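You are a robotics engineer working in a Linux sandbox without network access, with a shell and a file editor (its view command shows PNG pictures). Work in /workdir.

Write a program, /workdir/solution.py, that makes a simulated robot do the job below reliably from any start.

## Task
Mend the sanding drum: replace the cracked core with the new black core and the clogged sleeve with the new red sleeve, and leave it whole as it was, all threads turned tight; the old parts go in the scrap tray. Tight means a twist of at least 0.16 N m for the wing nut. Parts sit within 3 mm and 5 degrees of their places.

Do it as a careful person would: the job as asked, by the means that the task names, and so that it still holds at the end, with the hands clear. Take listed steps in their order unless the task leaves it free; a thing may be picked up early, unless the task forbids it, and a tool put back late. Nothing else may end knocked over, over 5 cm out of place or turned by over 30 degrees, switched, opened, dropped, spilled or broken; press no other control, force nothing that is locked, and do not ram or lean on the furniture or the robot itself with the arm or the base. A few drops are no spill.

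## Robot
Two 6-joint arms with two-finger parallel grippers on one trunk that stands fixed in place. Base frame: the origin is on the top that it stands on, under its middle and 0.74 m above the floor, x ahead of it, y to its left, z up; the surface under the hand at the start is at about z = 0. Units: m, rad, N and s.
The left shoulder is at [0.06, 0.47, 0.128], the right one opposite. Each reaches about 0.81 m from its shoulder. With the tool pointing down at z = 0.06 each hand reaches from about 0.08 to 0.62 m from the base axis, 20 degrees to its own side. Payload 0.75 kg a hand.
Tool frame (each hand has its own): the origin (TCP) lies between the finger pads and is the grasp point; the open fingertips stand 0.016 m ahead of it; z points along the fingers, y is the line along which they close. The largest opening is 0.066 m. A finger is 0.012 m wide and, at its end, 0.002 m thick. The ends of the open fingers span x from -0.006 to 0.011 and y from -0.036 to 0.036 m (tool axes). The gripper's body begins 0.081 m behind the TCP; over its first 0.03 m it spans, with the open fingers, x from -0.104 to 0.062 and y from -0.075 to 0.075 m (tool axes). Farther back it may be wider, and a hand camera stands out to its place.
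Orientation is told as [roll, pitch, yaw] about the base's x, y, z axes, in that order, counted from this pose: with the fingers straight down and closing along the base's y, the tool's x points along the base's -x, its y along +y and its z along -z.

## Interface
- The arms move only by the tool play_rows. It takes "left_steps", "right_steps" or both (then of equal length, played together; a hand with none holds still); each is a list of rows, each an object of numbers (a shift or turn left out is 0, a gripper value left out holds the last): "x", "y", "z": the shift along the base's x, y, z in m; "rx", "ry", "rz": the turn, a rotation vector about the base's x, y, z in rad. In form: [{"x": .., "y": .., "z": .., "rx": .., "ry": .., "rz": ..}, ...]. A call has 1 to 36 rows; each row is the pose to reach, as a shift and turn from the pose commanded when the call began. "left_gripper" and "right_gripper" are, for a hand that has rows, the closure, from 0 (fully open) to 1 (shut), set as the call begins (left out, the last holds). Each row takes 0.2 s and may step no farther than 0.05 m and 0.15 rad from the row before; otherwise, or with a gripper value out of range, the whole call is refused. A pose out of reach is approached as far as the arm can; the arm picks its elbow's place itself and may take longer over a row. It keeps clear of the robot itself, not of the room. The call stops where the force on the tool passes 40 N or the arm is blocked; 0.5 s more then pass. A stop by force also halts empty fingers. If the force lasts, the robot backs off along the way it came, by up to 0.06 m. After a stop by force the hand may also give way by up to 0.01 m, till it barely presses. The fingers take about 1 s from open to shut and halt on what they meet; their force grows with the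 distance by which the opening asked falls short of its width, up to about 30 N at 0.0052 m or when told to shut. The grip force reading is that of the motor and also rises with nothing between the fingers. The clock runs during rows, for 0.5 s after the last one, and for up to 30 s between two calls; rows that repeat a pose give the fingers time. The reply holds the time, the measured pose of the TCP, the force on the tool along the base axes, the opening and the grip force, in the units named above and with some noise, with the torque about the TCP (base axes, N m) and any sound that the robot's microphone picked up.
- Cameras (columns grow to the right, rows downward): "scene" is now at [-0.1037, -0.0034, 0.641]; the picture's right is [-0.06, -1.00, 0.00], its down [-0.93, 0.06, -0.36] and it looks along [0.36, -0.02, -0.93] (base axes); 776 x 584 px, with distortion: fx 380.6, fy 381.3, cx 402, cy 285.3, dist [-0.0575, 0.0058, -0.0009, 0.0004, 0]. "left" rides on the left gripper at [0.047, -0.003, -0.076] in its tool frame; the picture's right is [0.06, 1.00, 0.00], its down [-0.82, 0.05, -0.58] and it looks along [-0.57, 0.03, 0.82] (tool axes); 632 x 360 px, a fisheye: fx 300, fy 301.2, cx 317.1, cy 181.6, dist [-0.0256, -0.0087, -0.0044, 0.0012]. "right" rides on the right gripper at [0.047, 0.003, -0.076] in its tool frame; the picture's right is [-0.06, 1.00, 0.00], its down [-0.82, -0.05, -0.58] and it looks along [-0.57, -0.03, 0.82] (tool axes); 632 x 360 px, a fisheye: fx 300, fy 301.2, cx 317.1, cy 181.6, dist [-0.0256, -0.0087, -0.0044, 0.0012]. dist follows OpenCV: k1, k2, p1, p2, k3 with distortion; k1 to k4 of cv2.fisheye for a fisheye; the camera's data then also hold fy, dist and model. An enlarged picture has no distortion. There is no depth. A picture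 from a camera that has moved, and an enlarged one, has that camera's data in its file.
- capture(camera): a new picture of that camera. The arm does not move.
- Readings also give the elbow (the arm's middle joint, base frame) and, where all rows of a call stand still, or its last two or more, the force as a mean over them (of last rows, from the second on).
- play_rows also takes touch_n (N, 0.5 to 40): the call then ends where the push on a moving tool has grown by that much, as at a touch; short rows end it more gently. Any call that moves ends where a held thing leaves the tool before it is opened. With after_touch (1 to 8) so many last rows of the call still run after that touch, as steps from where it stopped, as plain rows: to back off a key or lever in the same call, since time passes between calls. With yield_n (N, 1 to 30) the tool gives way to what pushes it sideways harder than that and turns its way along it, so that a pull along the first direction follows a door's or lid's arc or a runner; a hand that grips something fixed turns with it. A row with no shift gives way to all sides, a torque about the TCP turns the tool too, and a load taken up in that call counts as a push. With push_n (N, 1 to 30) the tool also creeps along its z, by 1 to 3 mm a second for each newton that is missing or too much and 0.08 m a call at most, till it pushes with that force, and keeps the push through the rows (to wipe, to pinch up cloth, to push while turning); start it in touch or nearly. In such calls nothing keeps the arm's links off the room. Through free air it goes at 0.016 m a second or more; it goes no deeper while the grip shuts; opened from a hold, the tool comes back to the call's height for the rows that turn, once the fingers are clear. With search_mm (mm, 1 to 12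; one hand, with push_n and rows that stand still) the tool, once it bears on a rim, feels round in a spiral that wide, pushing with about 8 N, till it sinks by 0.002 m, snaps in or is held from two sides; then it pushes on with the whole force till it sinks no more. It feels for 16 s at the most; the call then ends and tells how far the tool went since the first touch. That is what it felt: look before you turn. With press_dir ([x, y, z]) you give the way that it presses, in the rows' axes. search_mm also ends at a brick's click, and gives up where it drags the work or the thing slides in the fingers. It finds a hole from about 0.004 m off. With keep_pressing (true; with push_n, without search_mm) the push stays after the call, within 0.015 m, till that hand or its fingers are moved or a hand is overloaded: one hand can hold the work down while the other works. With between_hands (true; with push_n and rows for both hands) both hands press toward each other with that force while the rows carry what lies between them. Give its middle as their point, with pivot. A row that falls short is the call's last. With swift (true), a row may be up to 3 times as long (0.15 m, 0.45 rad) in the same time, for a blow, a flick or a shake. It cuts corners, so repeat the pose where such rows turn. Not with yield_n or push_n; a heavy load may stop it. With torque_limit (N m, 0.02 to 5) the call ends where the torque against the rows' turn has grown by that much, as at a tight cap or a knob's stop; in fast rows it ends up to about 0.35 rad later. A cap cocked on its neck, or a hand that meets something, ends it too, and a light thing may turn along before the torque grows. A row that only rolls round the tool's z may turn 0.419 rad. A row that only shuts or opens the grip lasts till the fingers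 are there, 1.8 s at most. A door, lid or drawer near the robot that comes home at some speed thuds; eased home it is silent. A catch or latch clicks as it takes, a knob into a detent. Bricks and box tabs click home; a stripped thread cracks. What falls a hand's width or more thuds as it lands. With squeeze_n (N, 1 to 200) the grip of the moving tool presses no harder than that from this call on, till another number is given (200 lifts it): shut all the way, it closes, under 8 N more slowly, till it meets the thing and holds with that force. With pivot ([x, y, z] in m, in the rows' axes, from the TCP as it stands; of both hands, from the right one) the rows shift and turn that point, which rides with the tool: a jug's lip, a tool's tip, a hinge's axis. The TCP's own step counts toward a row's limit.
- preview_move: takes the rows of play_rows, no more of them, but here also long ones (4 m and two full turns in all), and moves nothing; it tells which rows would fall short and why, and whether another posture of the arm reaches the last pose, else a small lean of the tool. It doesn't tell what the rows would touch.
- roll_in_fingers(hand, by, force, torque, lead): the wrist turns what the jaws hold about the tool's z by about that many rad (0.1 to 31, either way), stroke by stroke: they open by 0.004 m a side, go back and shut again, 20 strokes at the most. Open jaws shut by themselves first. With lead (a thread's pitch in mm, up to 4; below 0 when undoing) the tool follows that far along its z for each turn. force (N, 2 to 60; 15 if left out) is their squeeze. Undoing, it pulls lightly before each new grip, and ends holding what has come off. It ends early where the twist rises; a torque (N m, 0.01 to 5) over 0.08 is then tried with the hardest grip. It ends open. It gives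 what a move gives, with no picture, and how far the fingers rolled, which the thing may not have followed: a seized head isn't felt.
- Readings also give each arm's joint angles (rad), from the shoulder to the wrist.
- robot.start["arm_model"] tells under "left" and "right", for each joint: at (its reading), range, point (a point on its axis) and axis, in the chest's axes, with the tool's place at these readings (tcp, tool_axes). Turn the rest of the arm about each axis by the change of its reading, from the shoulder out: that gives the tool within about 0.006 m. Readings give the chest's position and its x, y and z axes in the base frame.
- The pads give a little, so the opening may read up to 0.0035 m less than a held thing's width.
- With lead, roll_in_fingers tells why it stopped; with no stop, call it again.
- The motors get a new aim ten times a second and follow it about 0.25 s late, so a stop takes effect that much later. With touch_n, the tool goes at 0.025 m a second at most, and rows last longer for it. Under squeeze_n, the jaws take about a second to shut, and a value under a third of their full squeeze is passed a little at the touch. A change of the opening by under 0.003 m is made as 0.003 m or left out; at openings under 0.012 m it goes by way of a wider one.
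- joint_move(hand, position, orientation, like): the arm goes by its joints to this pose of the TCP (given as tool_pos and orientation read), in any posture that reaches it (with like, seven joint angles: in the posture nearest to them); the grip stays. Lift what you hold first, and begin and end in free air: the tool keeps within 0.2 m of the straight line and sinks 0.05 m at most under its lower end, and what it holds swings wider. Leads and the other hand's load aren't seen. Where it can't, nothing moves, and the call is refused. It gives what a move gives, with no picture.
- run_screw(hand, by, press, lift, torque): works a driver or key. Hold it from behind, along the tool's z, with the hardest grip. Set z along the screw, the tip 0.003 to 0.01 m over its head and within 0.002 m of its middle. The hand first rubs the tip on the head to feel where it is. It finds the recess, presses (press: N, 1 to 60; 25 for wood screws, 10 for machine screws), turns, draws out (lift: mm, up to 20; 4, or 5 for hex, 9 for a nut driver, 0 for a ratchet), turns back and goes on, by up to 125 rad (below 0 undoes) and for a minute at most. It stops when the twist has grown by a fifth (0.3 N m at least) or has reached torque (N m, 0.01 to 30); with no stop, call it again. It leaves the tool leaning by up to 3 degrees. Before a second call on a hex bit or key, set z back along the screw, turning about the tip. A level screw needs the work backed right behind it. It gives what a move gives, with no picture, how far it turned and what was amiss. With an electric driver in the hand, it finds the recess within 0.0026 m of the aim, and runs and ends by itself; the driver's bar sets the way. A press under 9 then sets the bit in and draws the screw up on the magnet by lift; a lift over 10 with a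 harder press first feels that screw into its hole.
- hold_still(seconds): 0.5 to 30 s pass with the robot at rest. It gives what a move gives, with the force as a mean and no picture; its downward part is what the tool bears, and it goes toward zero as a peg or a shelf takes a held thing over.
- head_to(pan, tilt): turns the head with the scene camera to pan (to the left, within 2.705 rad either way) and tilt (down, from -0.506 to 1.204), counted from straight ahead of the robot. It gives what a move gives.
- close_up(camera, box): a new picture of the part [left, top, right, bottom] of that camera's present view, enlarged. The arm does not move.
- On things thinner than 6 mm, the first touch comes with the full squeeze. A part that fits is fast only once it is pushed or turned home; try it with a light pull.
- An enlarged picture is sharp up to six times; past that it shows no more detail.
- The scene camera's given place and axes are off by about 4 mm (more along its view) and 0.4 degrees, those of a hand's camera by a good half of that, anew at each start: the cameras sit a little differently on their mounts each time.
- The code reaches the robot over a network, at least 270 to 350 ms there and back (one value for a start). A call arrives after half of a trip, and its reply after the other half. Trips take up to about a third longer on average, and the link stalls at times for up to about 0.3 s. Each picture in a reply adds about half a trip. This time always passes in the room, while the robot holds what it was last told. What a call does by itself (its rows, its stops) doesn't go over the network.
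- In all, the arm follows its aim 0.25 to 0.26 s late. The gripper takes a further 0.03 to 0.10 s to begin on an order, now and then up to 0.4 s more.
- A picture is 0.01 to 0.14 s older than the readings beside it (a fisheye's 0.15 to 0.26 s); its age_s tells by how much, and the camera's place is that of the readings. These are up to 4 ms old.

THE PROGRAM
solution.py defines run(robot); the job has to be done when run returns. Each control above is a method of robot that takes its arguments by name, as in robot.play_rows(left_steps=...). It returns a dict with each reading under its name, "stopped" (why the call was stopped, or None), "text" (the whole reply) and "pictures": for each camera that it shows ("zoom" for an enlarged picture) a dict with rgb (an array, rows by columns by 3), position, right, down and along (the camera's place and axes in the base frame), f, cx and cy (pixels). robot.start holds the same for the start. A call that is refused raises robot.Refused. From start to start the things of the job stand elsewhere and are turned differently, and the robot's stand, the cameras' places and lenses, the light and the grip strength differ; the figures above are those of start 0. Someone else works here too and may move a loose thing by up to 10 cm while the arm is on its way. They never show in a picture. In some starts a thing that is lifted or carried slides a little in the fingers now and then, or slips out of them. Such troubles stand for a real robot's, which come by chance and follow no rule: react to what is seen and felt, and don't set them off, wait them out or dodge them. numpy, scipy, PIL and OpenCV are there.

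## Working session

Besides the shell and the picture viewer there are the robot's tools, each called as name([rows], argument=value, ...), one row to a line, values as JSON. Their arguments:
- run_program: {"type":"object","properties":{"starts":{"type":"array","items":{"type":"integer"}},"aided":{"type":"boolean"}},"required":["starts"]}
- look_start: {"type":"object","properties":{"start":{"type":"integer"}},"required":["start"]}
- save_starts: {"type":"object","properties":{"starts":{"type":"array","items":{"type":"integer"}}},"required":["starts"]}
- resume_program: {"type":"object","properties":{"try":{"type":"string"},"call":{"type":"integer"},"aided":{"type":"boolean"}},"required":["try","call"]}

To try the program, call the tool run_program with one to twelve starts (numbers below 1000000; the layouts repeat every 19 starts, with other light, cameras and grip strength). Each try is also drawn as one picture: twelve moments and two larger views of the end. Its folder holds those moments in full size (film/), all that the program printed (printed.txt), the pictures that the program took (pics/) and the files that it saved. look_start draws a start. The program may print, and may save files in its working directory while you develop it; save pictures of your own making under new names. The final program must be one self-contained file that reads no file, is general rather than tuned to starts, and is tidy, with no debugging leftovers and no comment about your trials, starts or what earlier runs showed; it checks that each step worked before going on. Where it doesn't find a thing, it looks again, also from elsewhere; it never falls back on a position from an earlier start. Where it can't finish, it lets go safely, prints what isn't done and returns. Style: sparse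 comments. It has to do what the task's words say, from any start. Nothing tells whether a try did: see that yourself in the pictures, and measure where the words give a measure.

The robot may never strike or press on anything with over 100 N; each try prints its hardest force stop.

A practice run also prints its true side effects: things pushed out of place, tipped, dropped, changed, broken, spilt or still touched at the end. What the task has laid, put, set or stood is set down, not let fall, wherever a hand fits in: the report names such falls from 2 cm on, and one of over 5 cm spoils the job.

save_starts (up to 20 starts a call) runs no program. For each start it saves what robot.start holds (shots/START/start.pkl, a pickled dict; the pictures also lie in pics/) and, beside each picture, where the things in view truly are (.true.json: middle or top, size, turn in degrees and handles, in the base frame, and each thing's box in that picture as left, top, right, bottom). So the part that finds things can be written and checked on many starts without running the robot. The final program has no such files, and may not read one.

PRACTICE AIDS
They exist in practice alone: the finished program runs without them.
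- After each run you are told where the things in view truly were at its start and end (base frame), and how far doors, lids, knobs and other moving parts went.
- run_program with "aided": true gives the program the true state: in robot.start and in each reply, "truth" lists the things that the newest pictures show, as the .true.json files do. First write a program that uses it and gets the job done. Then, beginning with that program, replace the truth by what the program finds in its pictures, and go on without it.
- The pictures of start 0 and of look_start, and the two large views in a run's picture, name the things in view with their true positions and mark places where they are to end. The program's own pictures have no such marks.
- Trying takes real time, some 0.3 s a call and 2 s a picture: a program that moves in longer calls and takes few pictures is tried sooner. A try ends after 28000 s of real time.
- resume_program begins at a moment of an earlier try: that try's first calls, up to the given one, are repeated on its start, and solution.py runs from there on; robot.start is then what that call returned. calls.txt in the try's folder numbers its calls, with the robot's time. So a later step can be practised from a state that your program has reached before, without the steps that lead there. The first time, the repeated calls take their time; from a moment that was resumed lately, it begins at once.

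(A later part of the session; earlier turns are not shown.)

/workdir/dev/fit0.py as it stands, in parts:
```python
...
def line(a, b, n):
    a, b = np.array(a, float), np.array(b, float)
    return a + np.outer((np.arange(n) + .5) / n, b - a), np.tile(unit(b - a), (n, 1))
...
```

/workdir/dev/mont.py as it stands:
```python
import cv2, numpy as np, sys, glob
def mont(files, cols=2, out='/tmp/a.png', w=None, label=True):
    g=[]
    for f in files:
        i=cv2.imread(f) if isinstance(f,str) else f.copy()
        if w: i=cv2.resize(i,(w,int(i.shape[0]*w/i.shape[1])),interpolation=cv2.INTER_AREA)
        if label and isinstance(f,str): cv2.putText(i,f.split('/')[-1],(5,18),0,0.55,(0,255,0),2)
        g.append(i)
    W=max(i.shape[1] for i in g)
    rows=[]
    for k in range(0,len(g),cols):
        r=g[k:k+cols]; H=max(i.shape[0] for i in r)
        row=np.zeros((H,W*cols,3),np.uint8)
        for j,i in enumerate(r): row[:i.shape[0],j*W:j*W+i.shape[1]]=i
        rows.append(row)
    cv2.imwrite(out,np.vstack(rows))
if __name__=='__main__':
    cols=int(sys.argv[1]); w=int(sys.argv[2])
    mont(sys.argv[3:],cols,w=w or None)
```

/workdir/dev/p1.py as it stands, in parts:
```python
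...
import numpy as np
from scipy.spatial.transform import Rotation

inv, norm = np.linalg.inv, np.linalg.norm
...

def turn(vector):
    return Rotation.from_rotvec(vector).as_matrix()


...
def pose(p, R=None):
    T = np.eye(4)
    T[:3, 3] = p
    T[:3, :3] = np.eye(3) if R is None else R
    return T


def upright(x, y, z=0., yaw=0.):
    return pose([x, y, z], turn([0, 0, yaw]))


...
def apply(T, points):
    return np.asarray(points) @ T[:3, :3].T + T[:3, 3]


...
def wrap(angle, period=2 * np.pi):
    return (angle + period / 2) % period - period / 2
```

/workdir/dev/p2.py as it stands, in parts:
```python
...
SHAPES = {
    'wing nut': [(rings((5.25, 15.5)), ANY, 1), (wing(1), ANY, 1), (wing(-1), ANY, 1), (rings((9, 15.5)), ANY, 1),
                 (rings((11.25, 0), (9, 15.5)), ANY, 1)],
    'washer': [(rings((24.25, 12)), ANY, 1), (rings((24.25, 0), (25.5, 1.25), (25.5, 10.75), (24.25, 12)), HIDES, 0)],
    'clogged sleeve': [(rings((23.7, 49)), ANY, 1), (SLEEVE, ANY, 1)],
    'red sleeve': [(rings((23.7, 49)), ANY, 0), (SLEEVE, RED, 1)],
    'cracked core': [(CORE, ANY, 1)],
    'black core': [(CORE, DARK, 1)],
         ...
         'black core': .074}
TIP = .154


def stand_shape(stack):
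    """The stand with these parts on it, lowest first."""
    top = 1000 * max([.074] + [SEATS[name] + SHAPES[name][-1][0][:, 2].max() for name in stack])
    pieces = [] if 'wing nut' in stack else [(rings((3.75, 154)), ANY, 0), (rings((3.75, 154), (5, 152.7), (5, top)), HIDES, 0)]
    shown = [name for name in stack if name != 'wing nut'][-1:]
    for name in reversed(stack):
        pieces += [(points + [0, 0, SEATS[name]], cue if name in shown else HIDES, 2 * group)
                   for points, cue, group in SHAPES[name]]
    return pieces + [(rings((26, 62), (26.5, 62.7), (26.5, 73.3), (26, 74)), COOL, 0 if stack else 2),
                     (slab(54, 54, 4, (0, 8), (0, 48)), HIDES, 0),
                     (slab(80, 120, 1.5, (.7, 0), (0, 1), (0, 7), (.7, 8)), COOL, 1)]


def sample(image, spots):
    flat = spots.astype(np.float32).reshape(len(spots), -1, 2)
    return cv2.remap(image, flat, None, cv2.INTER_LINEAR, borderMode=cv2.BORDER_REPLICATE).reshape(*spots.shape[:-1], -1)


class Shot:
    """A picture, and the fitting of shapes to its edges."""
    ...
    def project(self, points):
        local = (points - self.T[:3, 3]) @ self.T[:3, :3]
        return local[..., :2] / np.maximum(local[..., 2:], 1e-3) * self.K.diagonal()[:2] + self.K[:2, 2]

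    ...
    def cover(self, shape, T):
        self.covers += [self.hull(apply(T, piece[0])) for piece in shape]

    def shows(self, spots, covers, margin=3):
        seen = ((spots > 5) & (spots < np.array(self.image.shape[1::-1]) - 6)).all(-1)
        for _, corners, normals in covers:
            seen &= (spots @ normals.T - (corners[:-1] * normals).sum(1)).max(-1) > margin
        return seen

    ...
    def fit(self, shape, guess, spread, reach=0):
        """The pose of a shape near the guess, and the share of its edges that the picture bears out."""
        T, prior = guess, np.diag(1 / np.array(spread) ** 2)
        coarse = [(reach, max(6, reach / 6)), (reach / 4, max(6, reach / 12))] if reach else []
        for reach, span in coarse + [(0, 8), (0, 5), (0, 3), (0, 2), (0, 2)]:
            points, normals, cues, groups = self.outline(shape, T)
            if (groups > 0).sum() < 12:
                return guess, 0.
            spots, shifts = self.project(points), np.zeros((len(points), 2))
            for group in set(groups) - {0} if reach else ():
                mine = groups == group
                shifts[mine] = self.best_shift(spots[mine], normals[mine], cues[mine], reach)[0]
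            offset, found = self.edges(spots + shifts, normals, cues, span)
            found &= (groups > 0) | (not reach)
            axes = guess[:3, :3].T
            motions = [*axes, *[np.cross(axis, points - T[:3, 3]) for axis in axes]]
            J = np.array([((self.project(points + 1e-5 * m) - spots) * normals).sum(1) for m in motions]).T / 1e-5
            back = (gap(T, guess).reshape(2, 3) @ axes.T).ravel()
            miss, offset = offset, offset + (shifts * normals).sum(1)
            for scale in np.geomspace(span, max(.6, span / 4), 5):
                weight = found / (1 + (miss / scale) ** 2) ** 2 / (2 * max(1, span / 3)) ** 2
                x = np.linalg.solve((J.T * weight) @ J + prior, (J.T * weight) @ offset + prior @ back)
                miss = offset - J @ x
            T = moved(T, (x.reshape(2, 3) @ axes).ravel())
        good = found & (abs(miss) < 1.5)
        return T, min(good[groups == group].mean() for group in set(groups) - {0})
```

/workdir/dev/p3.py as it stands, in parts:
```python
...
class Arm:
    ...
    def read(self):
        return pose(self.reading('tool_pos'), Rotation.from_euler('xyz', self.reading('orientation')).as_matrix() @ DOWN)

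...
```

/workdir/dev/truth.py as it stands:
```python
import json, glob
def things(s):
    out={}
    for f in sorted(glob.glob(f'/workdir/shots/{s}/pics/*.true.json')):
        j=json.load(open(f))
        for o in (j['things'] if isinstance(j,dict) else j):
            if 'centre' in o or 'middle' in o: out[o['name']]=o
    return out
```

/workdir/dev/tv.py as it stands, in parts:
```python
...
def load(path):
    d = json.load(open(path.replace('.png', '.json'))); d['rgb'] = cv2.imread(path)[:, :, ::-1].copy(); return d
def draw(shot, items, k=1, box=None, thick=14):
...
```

```bash
cd /workdir/dev; cat > t4.py <<'EOF'
from tv import *
for s in range(0,19,2):
    st=pickle.load(open(f'/workdir/shots/{s}/start.pkl','rb')); sh=Shot(st['pictures']['scene']); th=things(s)
    L=np.log(sh.image+12)
    g=np.stack(np.meshgrid(np.arange(0,.35,.005),np.arange(-.35,.35,.005),0),-1).reshape(-1,3); W=sample(L,sh.project(g)); w=np.median(W,0)
    def f(P):
        c=np.median(sample(L,sh.project(np.atleast_2d(P))),0)-w; return '%5.2f %5.2f %5.2f'%(c.mean(),c[0]-c[1],c[1]-c[2])
    c=lambda n:np.array(th[n]['centre'])
    d=c('guide wheel'); 
    print(s,'wood %.2f %.2f %.2f'%(w.mean(),w[0]-w[1],w[1]-w[2]),'| core',f(c('black core')+[[-.01,0,0],[0,.01,0],[0,-.01,0]]),'| red',f(c('red sleeve')+[[-.026,0,0],[-.026,0,.01],[.02,0,.01]]),'| tray',f(c('scrap tray')+[[0,0,0],[.03,0,0],[0,.03,0]]),'| plate',f([[d[0]+a,d[1]+b,.008] for a in (-.025,.025) for b in (-.045,.045)]),'| washer',f([[d[0]-.017,d[1],.136]]), '| blue',f([[d[0]-.026,d[1],.068]]))
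EOF
python3 t4.py
```

```text
0 wood 5.24 0.10 0.26 | core -1.59  0.03 -0.05 | red -1.24  0.63  0.27 | tray -0.25  0.08  0.51 | plate -0.17 -0.09 -0.16 | washer  0.12 -0.08 -0.21 | blue -0.90 -0.22 -0.38
2 wood 5.17 0.07 0.24 | core -0.26 -0.07 -0.16 | red -1.20  0.64  0.12 | tray -0.39  0.11  0.43 | plate -0.16 -0.09 -0.16 | washer  0.22 -0.08 -0.22 | blue -0.94 -0.30 -0.42
4 wood 5.19 0.04 0.25 | core -0.94 -0.07 -0.22 | red -1.16  0.67  0.14 | tray -0.29  0.09  0.57 | plate -0.12 -0.09 -0.17 | washer  0.23 -0.08 -0.23 | blue -0.71 -0.18 -0.35
6 wood 5.37 0.07 0.19 | core -0.36 -0.08 -0.11 | red -1.14  0.67  0.18 | tray -0.55  0.13  0.62 | plate -0.19 -0.10 -0.15 | washer  0.10 -0.08 -0.18 | blue -0.90 -0.30 -0.41
8 wood 5.28 0.06 0.20 | core -1.46 -0.00 -0.10 | red -1.18  0.62  0.14 | tray -0.39  0.11  0.52 | plate -0.14 -0.09 -0.12 | washer -0.03 -0.04 -0.13 | blue -1.06 -0.16 -0.24Traceback (most recent call last):
  File "/workdir/dev/t4.py", line 10, in <module>
    print(s,'wood %.2f %.2f %.2f'%(w.mean(),w[0]-w[1],w[1]-w[2]),'| core',f(c('black core')+[[-.01,0,0],[0,.01,0],[0,-.01,0]]),'| red',f(c('red sleeve')+[[-.026,0,0],[-.026,0,.01],[.02,0,.01]]),'| tray',f(c('scrap tray')+[[0,0,0],[.03,0,0],[0,.03,0]]),'| plate',f([[d[0]+a,d[1]+b,.008] for a in (-.025,.025) for b in (-.045,.045)]),'| washer',f([[d[0]-.017,d[1],.136]]), '| blue',f([[d[0]-.026,d[1],.068]]))
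                                                                                                                                                                                                             ~^^^^^^^^^^^^^^
  File "/workdir/dev/t4.py", line 8, in <lambda>
    c=lambda n:np.array(th[n]['centre'])
                        ~~^^^
KeyError: 'scrap tray'
```

```bash
cd /workdir/dev; cat >> p2.py <<'EOF'
    def chart(self, height):
        """The level at this height seen from above: light, red and yellow against the bench's, and what is in view."""
        spots = self.project(np.dstack([GRID, np.full(GRID.shape[:2], height)]))
        seen = self.shows(spots, self.covers)
        r, g, b = np.log(sample(self.image, spots) + 12).transpose(2, 0, 1)
        tints = np.array([(r + g + b) / 3, r - g, g - b])
        bench = seen & (tints[0] > 4.5) & (tints[1] + tints[2] > .15) & (tints[2] < .5)
        return *(tints - (np.median(tints[:, bench], 1)[:, None, None] if bench.any() else 0)), seen

    def candidates(self, name):
        """Places where a patch of the thing's colour and size has bare bench around it, best first."""
        size, height, colour = PATCHES[name]
        light, red, yellow, seen = self.chart(height)
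        mask, other = colour(light, red, yellow), ~is_bench(light, red, yellow)
        yaws = np.arange(0, np.pi, np.pi / 18) if size[0] != size[1] else [0.]
        half = int((norm(size) / 2 + .03) / CELL)
        cells = np.moveaxis(np.mgrid[-half:half + 1, -half:half + 1], 0, -1) * CELL
        scores = []
        for yaw in yaws:
            out = (abs(cells @ turn([0, 0, yaw])[:2, :2]) - np.array(size) / 2).max(-1)
            inner, band = out < 0, (out > .012) & (out < .028)
            hits, area, clutter, around = [cv2.filter2D((m & seen).astype(np.float32), -1, k / k.sum(), borderType=0)
                                           for m, k in ((mask, inner), (seen, inner), (other, band), (seen, band))]
            scores.append((hits + hits / (area + .2) - 2 * clutter / (around + .05)) / 2)
        score, which = np.max(scores, 0), np.argmax(scores, 0)
        for _ in range(3):
            at = np.unravel_index(score.argmax(), score.shape)
            if score[at] > .08:
                yield upright(*GRID[at], 0, yaws[which[at]])
            score[norm(GRID - GRID[at], axis=2) < min(size)] = 0


EOF
python3 - <<'EOF'
s=open('p2.py').read()
s=s.replace("        return T, min(good[groups == group].mean() for group in set(groups) - {0})\n\n\n","        return T, min(good[groups == group].mean() for group in set(groups) - {0})\n\n")
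s=s.replace("TIP = .154\n","""TIP = .154
CELL = .0025
GRID = np.moveaxis(np.mgrid[-.15:.6:CELL, -.55:.55:CELL], 0, -1)

# Size, height and colour of the patch that a thing makes on the bench.
PATCHES = {
    'stand': ((.08, .12), .008, lambda light, red, yellow: (red + yellow < -.13) & (light > -.9) & (light < .05)),
    'tray': ((.17, .13), .018, lambda light, red, yellow: (yellow > .28) & (red < .25)),
    'black core': ((.046, .046), .025, lambda light, red, yellow: (light < -1) & (red < .2)),
    'red sleeve': ((.052, .052), .025, lambda light, red, yellow: red > .3)}


def is_bench(light, red, yellow):
    return (light > -.75) & (red + yellow > -.11) & (red + yellow < .28)
""")
open('p2.py','w').write(s)
EOF
cat > t5.py <<'EOF'
from tv import *
ims=[]
FULL=['cracked core','clogged sleeve','washer','wing nut']
for s in range(19):
    st=pickle.load(open(f'/workdir/shots/{s}/start.pkl','rb')); t0=time.time(); sh=Shot(st['pictures']['scene']); th=things(s); items=[]; line=''
    for name,tn in (('stand','guide wheel'),('tray','scrap tray'),('red sleeve','red sleeve'),('black core','black core')):
        shape=stand_shape(FULL) if name=='stand' else SHAPES[name]
        c=[sh.fit(shape,T,[.01,.01,1e-4,1e-4,1e-4,.1],8) for T in sh.candidates(name)]
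        if not c: line+=' | %s none'%name; continue
        T,q=c[0]; sh.cover(shape,T); items.append((shape,T))
        line+=' | %s %s q%s'%(name[:5],((T[:2,3]-th[tn]['centre'][:2])*1000).round().astype(int) if tn in th else '?',[round(x[1],2) for x in c])
        if name=='tray' and tn in th: line+=' dy%.0f'%np.degrees(wrap(np.arctan2(T[1,0],T[0,0])-np.radians(th[tn]['yaw']),np.pi))
    print(s,line.replace('np.float64',''),'%.1fs'%(time.time()-t0)); sh.covers=[]
    if s in (0,2,6,9,10,14): ims.append(draw(sh,items,2,[150,100,650,400]))
mont(ims,2,w=940)
EOF
python3 t5.py
```

```text
0  | stand [-1  4] q[(1.0), (0.18), (0.39)] | tray [-3  5] q[(0.92)] dy0 | red s [-1  5] q[(1.0)] | black [-1  4] q[(1.0), (0.38), (0.42)] 2.0s
1  | stand [5 1] q[(0.97), (0.44), (0.52)] | tray [ 1 -3] q[(0.96), (0.14)] dy1 | red s [4 4] q[(1.0)] | black [-301 -836] q[(0.35), (1.0), (0.35)] 1.9s
2  | stand [-306  -80] q[(0.37), (1.0), (0.53)] | tray [-2  3] q[(0.9)] dy0 | red s [2 2] q[(1.0)] | black [ 168 -322] q[(0.38), (0.3), (0.15)] 1.8s
3  | stand [ 5 11] q[(0.92), (0.16), (0.45)] | tray [ 3 14] q[(0.73)] dy1 | red s [ 7 12] q[(1.0)] | black [ 8 12] q[(1.0), (0.35), (0.25)] 2.0s
4  | stand [-2  0] q[(1.0), (0.17), (0.0)] | tray [-1 -2] q[(0.96), (0.16)] dy0 | red s [-2 -1] q[(1.0)] | black [-120 -685] q[(0.35), (1.0), (0.28)] 2.1s
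5  | stand [ 0 -2] q[(1.0), (0.15), (0.28)] | tray [-4 -2] q[(0.84)] dy-0 | red s [ 1 -3] q[(1.0)] | black [ 0 -2] q[(1.0), (0.38), (0.2)] 2.0s
6  | stand [1 3] q[(1.0), (0.16), (0.46)] | tray [-1  3] q[(0.91)] dy0 | red s [1 7] q[(1.0)] | black [-459 -373] q[(0.4), (0.4), (0.2)] 1.9s
7  | stand [9 3] q[(1.0), (0.41), (0.0)] | tray ? q[(0.98)] | red s [9 4] q[(1.0)] | black [10  5] q[(1.0), (0.38), (0.45)] 1.8s
8  | stand [7 4] q[(1.0), (0.37), (0.54)] | tray [5 2] q[(0.82)] dy-1 | red s [9 6] q[(1.0)] | black [-239 -545] q[(0.4), (0.32), (1.0)] 1.9s
9  | stand [10  4] q[(1.0), (0.21), (0.33)] | tray [7 5] q[(0.88)] dy0 | red s [12  6] q[(1.0)] | black [-235 -418] q[(0.32), (0.48), (1.0)] 1.9s
10  | stand [-3  5] q[(1.0), (0.34), (0.08)] | tray ? q[(0.99)] | red s [-2  6] q[(1.0)] | black [-3  6] q[(1.0), (0.28), (0.2)] 2.4s
11  | stand [-4  0] q[(1.0), (0.37), (0.54)] | tray [-5  1] q[(0.92)] dy-0 | red s [-3 -2] q[(1.0)] | black [323  22] q[(0.45), (1.0), (0.35)] 2.4s
12  | stand [ 2 -1] q[(1.0), (0.18), (0.43)] | tray [-1  2] q[(0.92)] dy-0 | red s [2 0] q[(1.0)] | black [ 182 -636] q[(0.4), (0.2), (0.35)] 2.7s
13  | stand [0 6] q[(1.0), (0.41), (0.29)] | tray [ 1 10] q[(0.61), (0.09)] dy0 | red s [2 5] q[(1.0)] | black [-1  6] q[(1.0), (0.45), (0.4)] 2.4s
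14  | stand [-4 -3] q[(1.0), (0.16), (0.33)] | tray [-8 -2] q[(0.66)] dy0 | red s [-2 -3] q[(1.0)] | black [ 428 -305] q[(0.4), (0.2), (1.0)] 2.6s
15  | stand [ 2 -2] q[(1.0), (0.42), (0.0)] | tray [ 0 -2] q[(0.84)] dy-1 | red s [ 3 -2] q[(1.0)] | black [-195 -591] q[(0.4), (1.0), (0.25)] 2.3s
16  | stand [4 0] q[(1.0), (0.38), (0.15)] | tray [2 0] q[(0.96)] dy-1 | red s [5 0] q[(1.0)] | black [4 0] q[(1.0), (0.2), (0.22)] 2.1s
17  | stand [ 4 -6] q[(1.0), (0.49), (0.5)] | tray [ 2 -5] q[(0.98)] dy-0 | red s [ 5 -5] q[(1.0)] | black [  85 -745] q[(0.38), (1.0), (0.3)] 2.2s
18  | stand [-3  1] q[(1.0), (0.37), (0.46)] | tray [-6  2] q[(0.9)] dy-0 | red s [-3  1] q[(1.0)] | black [-3  1] q[(1.0), (0.33), (0.25)] 2.1s
```

View /tmp/a.png

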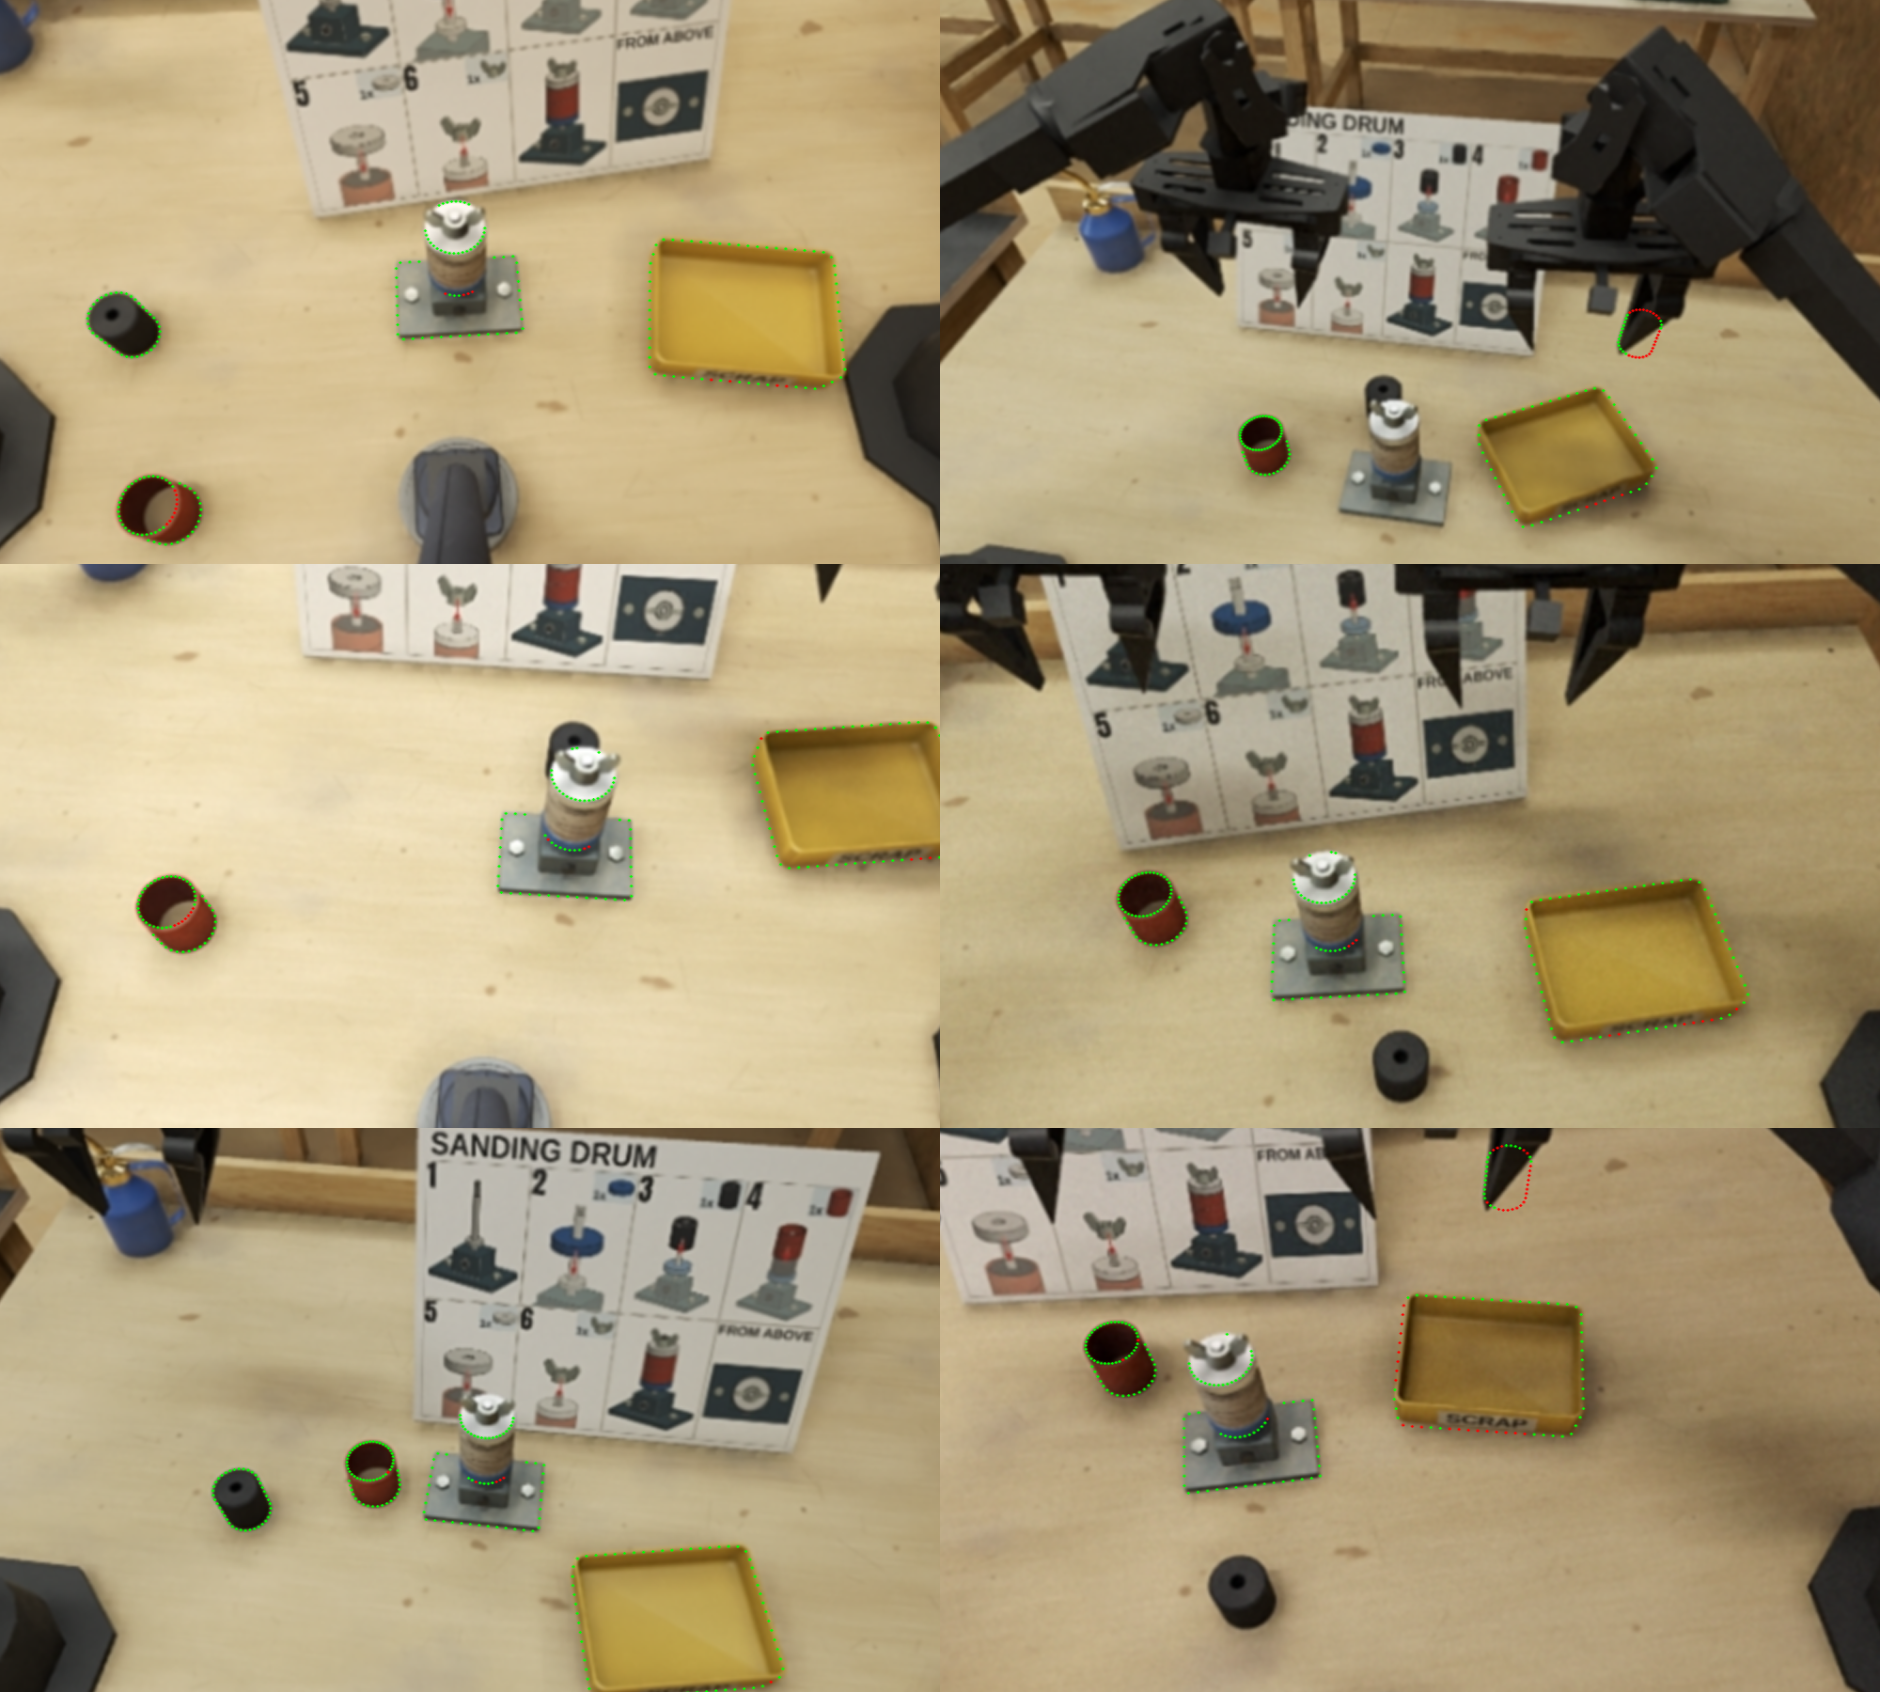

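```bash
cd /workdir/dev; cat > t6.py <<'EOF'
from tv import *
from scipy.optimize import least_squares
print(set(k for s in range(19) for k in things(s)))
for s in range(19):
    st=pickle.load(open(f'/workdir/shots/{s}/start.pkl','rb')); sh=Shot(st['pictures']['scene']); th=things(s)
    l=[o for n,o in th.items() if 'leaf' in n or 'sheet' in n or 'card' in n or 'instr' in n]
    light,red,yellow,seen=sh.chart(0); m=((red+yellow<-.11)&(light>-.5)&seen).astype(np.uint8); m=cv2.morphologyEx(m,cv2.MORPH_OPEN,np.ones((3,3)))
    n,lab,stt,_=cv2.connectedComponentsWithStats(m); k=1+stt[1:,4].argmax(); P=GRID[lab==k]; d=np.array(th['guide wheel']['centre'][:2])
    print(s,d,[(o['centre'],o['size'],o['yaw'],o['tilt']) for o in l],'near',[round(norm(P-th[n]['centre'][:2],axis=1).min(),3) for n in ('guide wheel','black core','red sleeve')])
st=pickle.load(open(f'/workdir/shots/10/start.pkl','rb')); sh=Shot(st['pictures']['scene'])
U=np.array([[415,1420],[795,1450],[880,1152],[422,1118]],float); U=(U-[0,1128])/940*500+[150,100]
def res(x):
    T=pose([x[0],x[1],0],turn([0,0,x[2]])@turn([0,x[3],0])); return (sh.project(apply(T,[[0,x[4]/2,0],[0,-x[4]/2,0],[0,-x[4]/2,x[5]],[0,x[4]/2,x[5]]]))-U).ravel()
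r=least_squares(res,[.35,0,0,.3,.3,.2]); print(r.x,r.fun)
EOF
python3 t6.py
```

```text
{'scrap tray', 'leaflet', 'black core', 'cracked core', 'red sleeve', 'guide wheel', 'clamp washer', 'clogged sleeve', 'oil can', 'wing nut'}
0 [ 0.2  -0.01] [] near [np.float64(0.118), np.float64(0.207), np.float64(0.32)]
1 [0.3  0.09] [] near [np.float64(0.084), np.float64(0.318), np.float64(0.222)]
2 [0.3  0.09] [([0.622, 0.151, 0.133], [0.42, 0.193, 0.265], -89.0, 0)] near [np.float64(0.233), np.float64(0.127), np.float64(0.21)]
3 [0.15 0.09] [([0.434, 0.216, 0.133], [0.42, 0.193, 0.265], -84.0, 0)] near [np.float64(0.213), np.float64(0.149), np.float64(0.313)]
4 [0.2  0.09] [([0.411, 0.222, 0.133], [0.42, 0.193, 0.265], -82.0, 0)] near [np.float64(0.134), np.float64(0.304), np.float64(0.239)]
5 [0.25 0.04] [([0.459, -0.08, 0.133], [0.42, 0.193, 0.265], -81.0, 0)] near [np.float64(0.06), np.float64(0.143), np.float64(0.233)]
6 [ 0.25 -0.06] [([0.561, 0.006, 0.133], [0.42, 0.193, 0.265], -90.0, 0)] near [np.float64(0.223), np.float64(0.129), np.float64(0.32)]
7 [0.25 0.09] [([0.533, 0.208, 0.133], [0.42, 0.193, 0.265], -80.0, 0)] near [np.float64(0.224), np.float64(0.117), np.float64(0.218)]
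8 [ 0.3  -0.06] [([0.542, 0.044, 0.133], [0.42, 0.193, 0.265], -89.0, 0)] near [np.float64(0.163), np.float64(0.328), np.float64(0.186)]
9 [0.25 0.04] [([0.5, 0.057, 0.133], [0.42, 0.193, 0.265], -84.0, 0)] near [np.float64(0.171), np.float64(0.293), np.float64(0.105)]
10 [0.3  0.04] [] near [np.float64(0.068), np.float64(0.204), np.float64(0.094)]
11 [ 0.25 -0.06] [([0.446, -0.009, 0.133], [0.42, 0.193, 0.265], -100.0, 0)] near [np.float64(0.058), np.float64(0.157), np.float64(0.177)]
12 [0.3  0.04] [([0.548, 0.064, 0.133], [0.42, 0.193, 0.265], -85.0, 0)] near [np.float64(0.159), np.float64(0.259), np.float64(0.085)]
13 [ 0.3  -0.01] [([0.597, -0.002, 0.133], [0.42, 0.193, 0.265], -85.0, 0)] near [np.float64(0.205), np.float64(0.175), np.float64(0.358)]
14 [0.3  0.09] [([0.585, 0.155, 0.133], [0.42, 0.193, 0.265], -94.0, 0)] near [np.float64(0.182), np.float64(0.332), np.float64(0.095)]
15 [0.2  0.09] [([0.461, 0.185, 0.133], [0.42, 0.193, 0.265], -74.0, 0)] near [np.float64(0.186), np.float64(0.279), np.float64(0.231)]
16 [0.3  0.09] [([0.566, 0.225, 0.133], [0.42, 0.193, 0.265], -102.0, 0)] near [np.float64(0.145), np.float64(0.138), np.float64(0.436)]
17 [0.3  0.09] [([0.575, 0.08, 0.133], [0.42, 0.193, 0.265], -82.0, 0)] near [np.float64(0.185), np.float64(0.162), np.float64(0.374)]
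18 [0.3  0.09] [] near [np.float64(0.068), np.float64(0.162), np.float64(0.157)]
[ 0.3882 -0.0788  0.012   0.555   0.4265  0.305 ] [ 0.0711 -1.0394 -0.0976  1.005   0.0819 -1.1692 -0.0603  1.2159]
```

```bash
cd /workdir/dev; python3 - <<'EOF'
s=open('p2.py').read()
s=s.replace("""        for _ in range(3):
            at = np.unravel_index""","""        for _ in range(8):
            at = np.unravel_index""")
s=s.replace("scores.append((hits + hits / (area + .2) - 2 * clutter / (around + .05)) / 2)","scores.append(hits / (area + .1) * (1 - 1.6 * clutter / (around + .05)))")
s=s.rstrip()+'''

    def find(self, name, shape):
        for guess in self.candidates(name):
            T, share = self.fit(shape, guess, [.01, .01, 1e-4, 1e-4, 1e-4, .1], .012 * self.K[0, 0] / self.T[2, 3])
            if share > (.5 if name == 'tray' else .7):
                return T
        return None


'''
open('p2.py','w').write(s)
s=open('p1.py').read()
s=s.replace("from scipy.spatial.transform import Rotation\n","from scipy.optimize import least_squares\nfrom scipy.spatial import cKDTree\nfrom scipy.spatial.transform import Rotation\n")
s=s.replace('''def turn(vector):''','''class Mishap(Exception):
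    """A step went wrong and can be tried again."""


def turn(vector):''',1)
open('p1.py','w').write(s)
EOF
cat > t5.py <<'EOF'
from tv import *
FULL=['cracked core','clogged sleeve','washer','wing nut']
for s in range(19):
    st=pickle.load(open(f'/workdir/shots/{s}/start.pkl','rb')); t0=time.time(); sh=Shot(st['pictures']['scene']); th=things(s); line=''
    for name,tn in (('stand','guide wheel'),('tray','scrap tray'),('red sleeve','red sleeve'),('black core','black core')):
        shape=stand_shape(FULL) if name=='stand' else SHAPES[name]
        T=sh.find(name,shape)
        if T is None: line+=' | %s none'%name; continue
        sh.cover(shape,T)
        line+=' | %s %s %s'%(name[:5],(T[:2,3]*1000).round().astype(int),((T[:2,3]-th[tn]['centre'][:2])*1000).round().astype(int) if tn in th else '?')
    print(s,line,'%.1fs'%(time.time()-t0))
EOF
python3 t5.py; python3 - <<'EOF'
import pickle,numpy as np
st=pickle.load(open('/workdir/shots/1/start.pkl','rb')); print(st.keys()); print(st['arm_model']['right'])
print([ (np.round(pickle.load(open(f'/workdir/shots/{s}/start.pkl','rb'))['head pan, tilt'],2).tolist()) for s in range(19)])
EOF
```

```text
0  | stand [199  -6] [-1  4] | tray [ 158 -273] [-3  5] | red s [  6 258] [-1  5] | black [179 307] [-1  4] 2.1s
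1  | stand [305  91] [5 1] | tray [ 168 -218] [ 1 -3] | red s [216 273] [4 4] | black [200 399] [3 5] 2.1s
2  | stand [301  92] [1 2] | tray [366 -96] [-2  3] | red s [322 253] [2 2] | black [406 125] [0 1] 2.1s
3  | stand [155 101] [ 5 11] | tray [ 189 -242] [ 3 14] | red s [ 53 139] [ 7 12] | black [209 246] [ 8 12] 2.0s
4  | stand [198  90] [-2  0] | tray [ 258 -260] [-1 -2] | red s [ 90 103] [-2 -1] | black [  0 247] [-5 -1] 1.9s
5  | stand [250  38] [ 0 -2] | tray [ 174 -223] [-4 -2] | red s [353 351] [ 1 -3] | black [203 160] [ 0 -2] 2.1s
6  | stand [251 -57] [1 3] | tray [ 325 -327] [-1  3] | red s [161 279] [1 7] | black [345 -59] [1 3] 2.1s
7  | stand [259  93] [9 3] | tray [ 121 -188] ? | red s [236 254] [9 4] | black [331 338] [10  5] 1.9s
8  | stand [307 -56] [7 4] | tray [ 361 -342] [5 2] | red s [286  91] [9 6] | black [141  58] [6 5] 2.0s
9  | stand [260  44] [10  4] | tray [ 231 -221] [7 5] | red s [311 215] [12  6] | black [140  -8] [9 4] 2.1s
10  | stand [297  45] [-3  5] | tray [ 168 -144] ? | red s [292 163] [-2  6] | black [244 289] [-3  6] 2.1s
11  | stand [246 -60] [-4  0] | tray [ 182 -237] [-5  1] | red s [205 190] [-3 -2] | black [249 286] [-3 -3] 2.0s
12  | stand [302  39] [ 2 -1] | tray [ 256 -166] [-1  1] | red s [365 177] [2 0] | black [196 109] [ 2 -1] 2.0s
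13  | stand [300  -4] [0 6] | tray [ 170 -276] [ 1 10] | red s [164 258] [2 5] | black [326 177] [-1  6] 1.9s
14  | stand [296  86] [-4 -4] | tray [ 344 -143] [-8 -2] | red s [396 201] [-2 -3] | black [146  96] [-4 -3] 2.0s
15  | stand [202  88] [ 2 -2] | tray [ 141 -207] [ 0 -2] | red s [105 261] [ 3 -2] | black [ 87 148] [ 2 -3] 2.0s
16  | stand [304  90] [4 0] | tray [ 340 -187] [2 0] | red s [ 45 267] [5 0] | black [336 208] [4 0] 2.2s
17  | stand [304  84] [ 4 -6] | tray [ 221 -260] [ 2 -5] | red s [ 99 190] [ 5 -5] | black [308 219] [ 4 -7] 2.4s
18  | stand [297  91] [-3  1] | tray [ 266 -205] [-6  2] | red s [305 284] [-3  1] | black [216 197] [-3  1] 2.3s
dict_keys(['stopped', 'text', 'time', 'left_tool_pos', 'left_orientation', 'left_force', 'left_torque', 'left_grip_width', 'left_finger_force', 'left_joint angles', 'left_elbow', 'right_tool_pos', 'right_orientation', 'right_force', 'right_torque', 'right_grip_width', 'right_finger_force', 'right_joint angles', 'right_elbow', 'chest position', 'chest axes', 'head pan, tilt', 'pictures', 'arm_model'])
{'at': [0.00122, -0.33318, 0.0, 1.58563, -0.00017, 1.90136, 0.00262], 'range': [[-3.05433, 3.05433], [-1.81514, 1.22173], [0.0, 0.0], [0.03491, 3.10669], [-3.05433, 3.05433], [-1.8326, 2.19911], [-3.05433, 3.05433]], 'point': [[0.06, -0.47, -0.048], [0.06, -0.47, 0.0], [0.06, -0.47, 0.0], [0.0181, -0.47, 0.303], [0.2081, -0.4698, 0.3656], [0.3031, -0.4697, 0.3969], [0.3018, -0.4697, 0.2922]], 'axis': [[0.0, 0.0, 1.0], [-0.0012, 1.0, 0.0], [0.0, 0.0, 0.0], [-0.0012, 1.0, 0.0], [0.9497, 0.0011, 0.3131], [-0.0011, 1.0, -0.0002], [-0.012, -0.0002, -0.9999]], 'slides': [False, False, False, False, False, False, False], 'tcp': [0.3007, -0.4698, 0.1972], 'tool_axes': [[-0.9999, 0.0023, 0.0112], [0.0023, 1.0, -0.0003], [-0.0112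, -0.0002, -0.9999]]}
[[-0.06, 1.2], [0.18, 1.18], [0.15, 0.83], [0.06, 1.2], [0.0, 1.2], [-0.09, 1.05], [0.06, 1.15], [0.2, 1.09], [-0.41, 1.01], [-0.06, 1.02], [0.12, 1.01], [0.03, 1.09], [-0.16, 1.07], [-0.06, 1.07], [-0.14, 1.08], [0.18, 1.15], [0.23, 1.08], [-0.14, 1.09], [-0.05, 0.98]]
```

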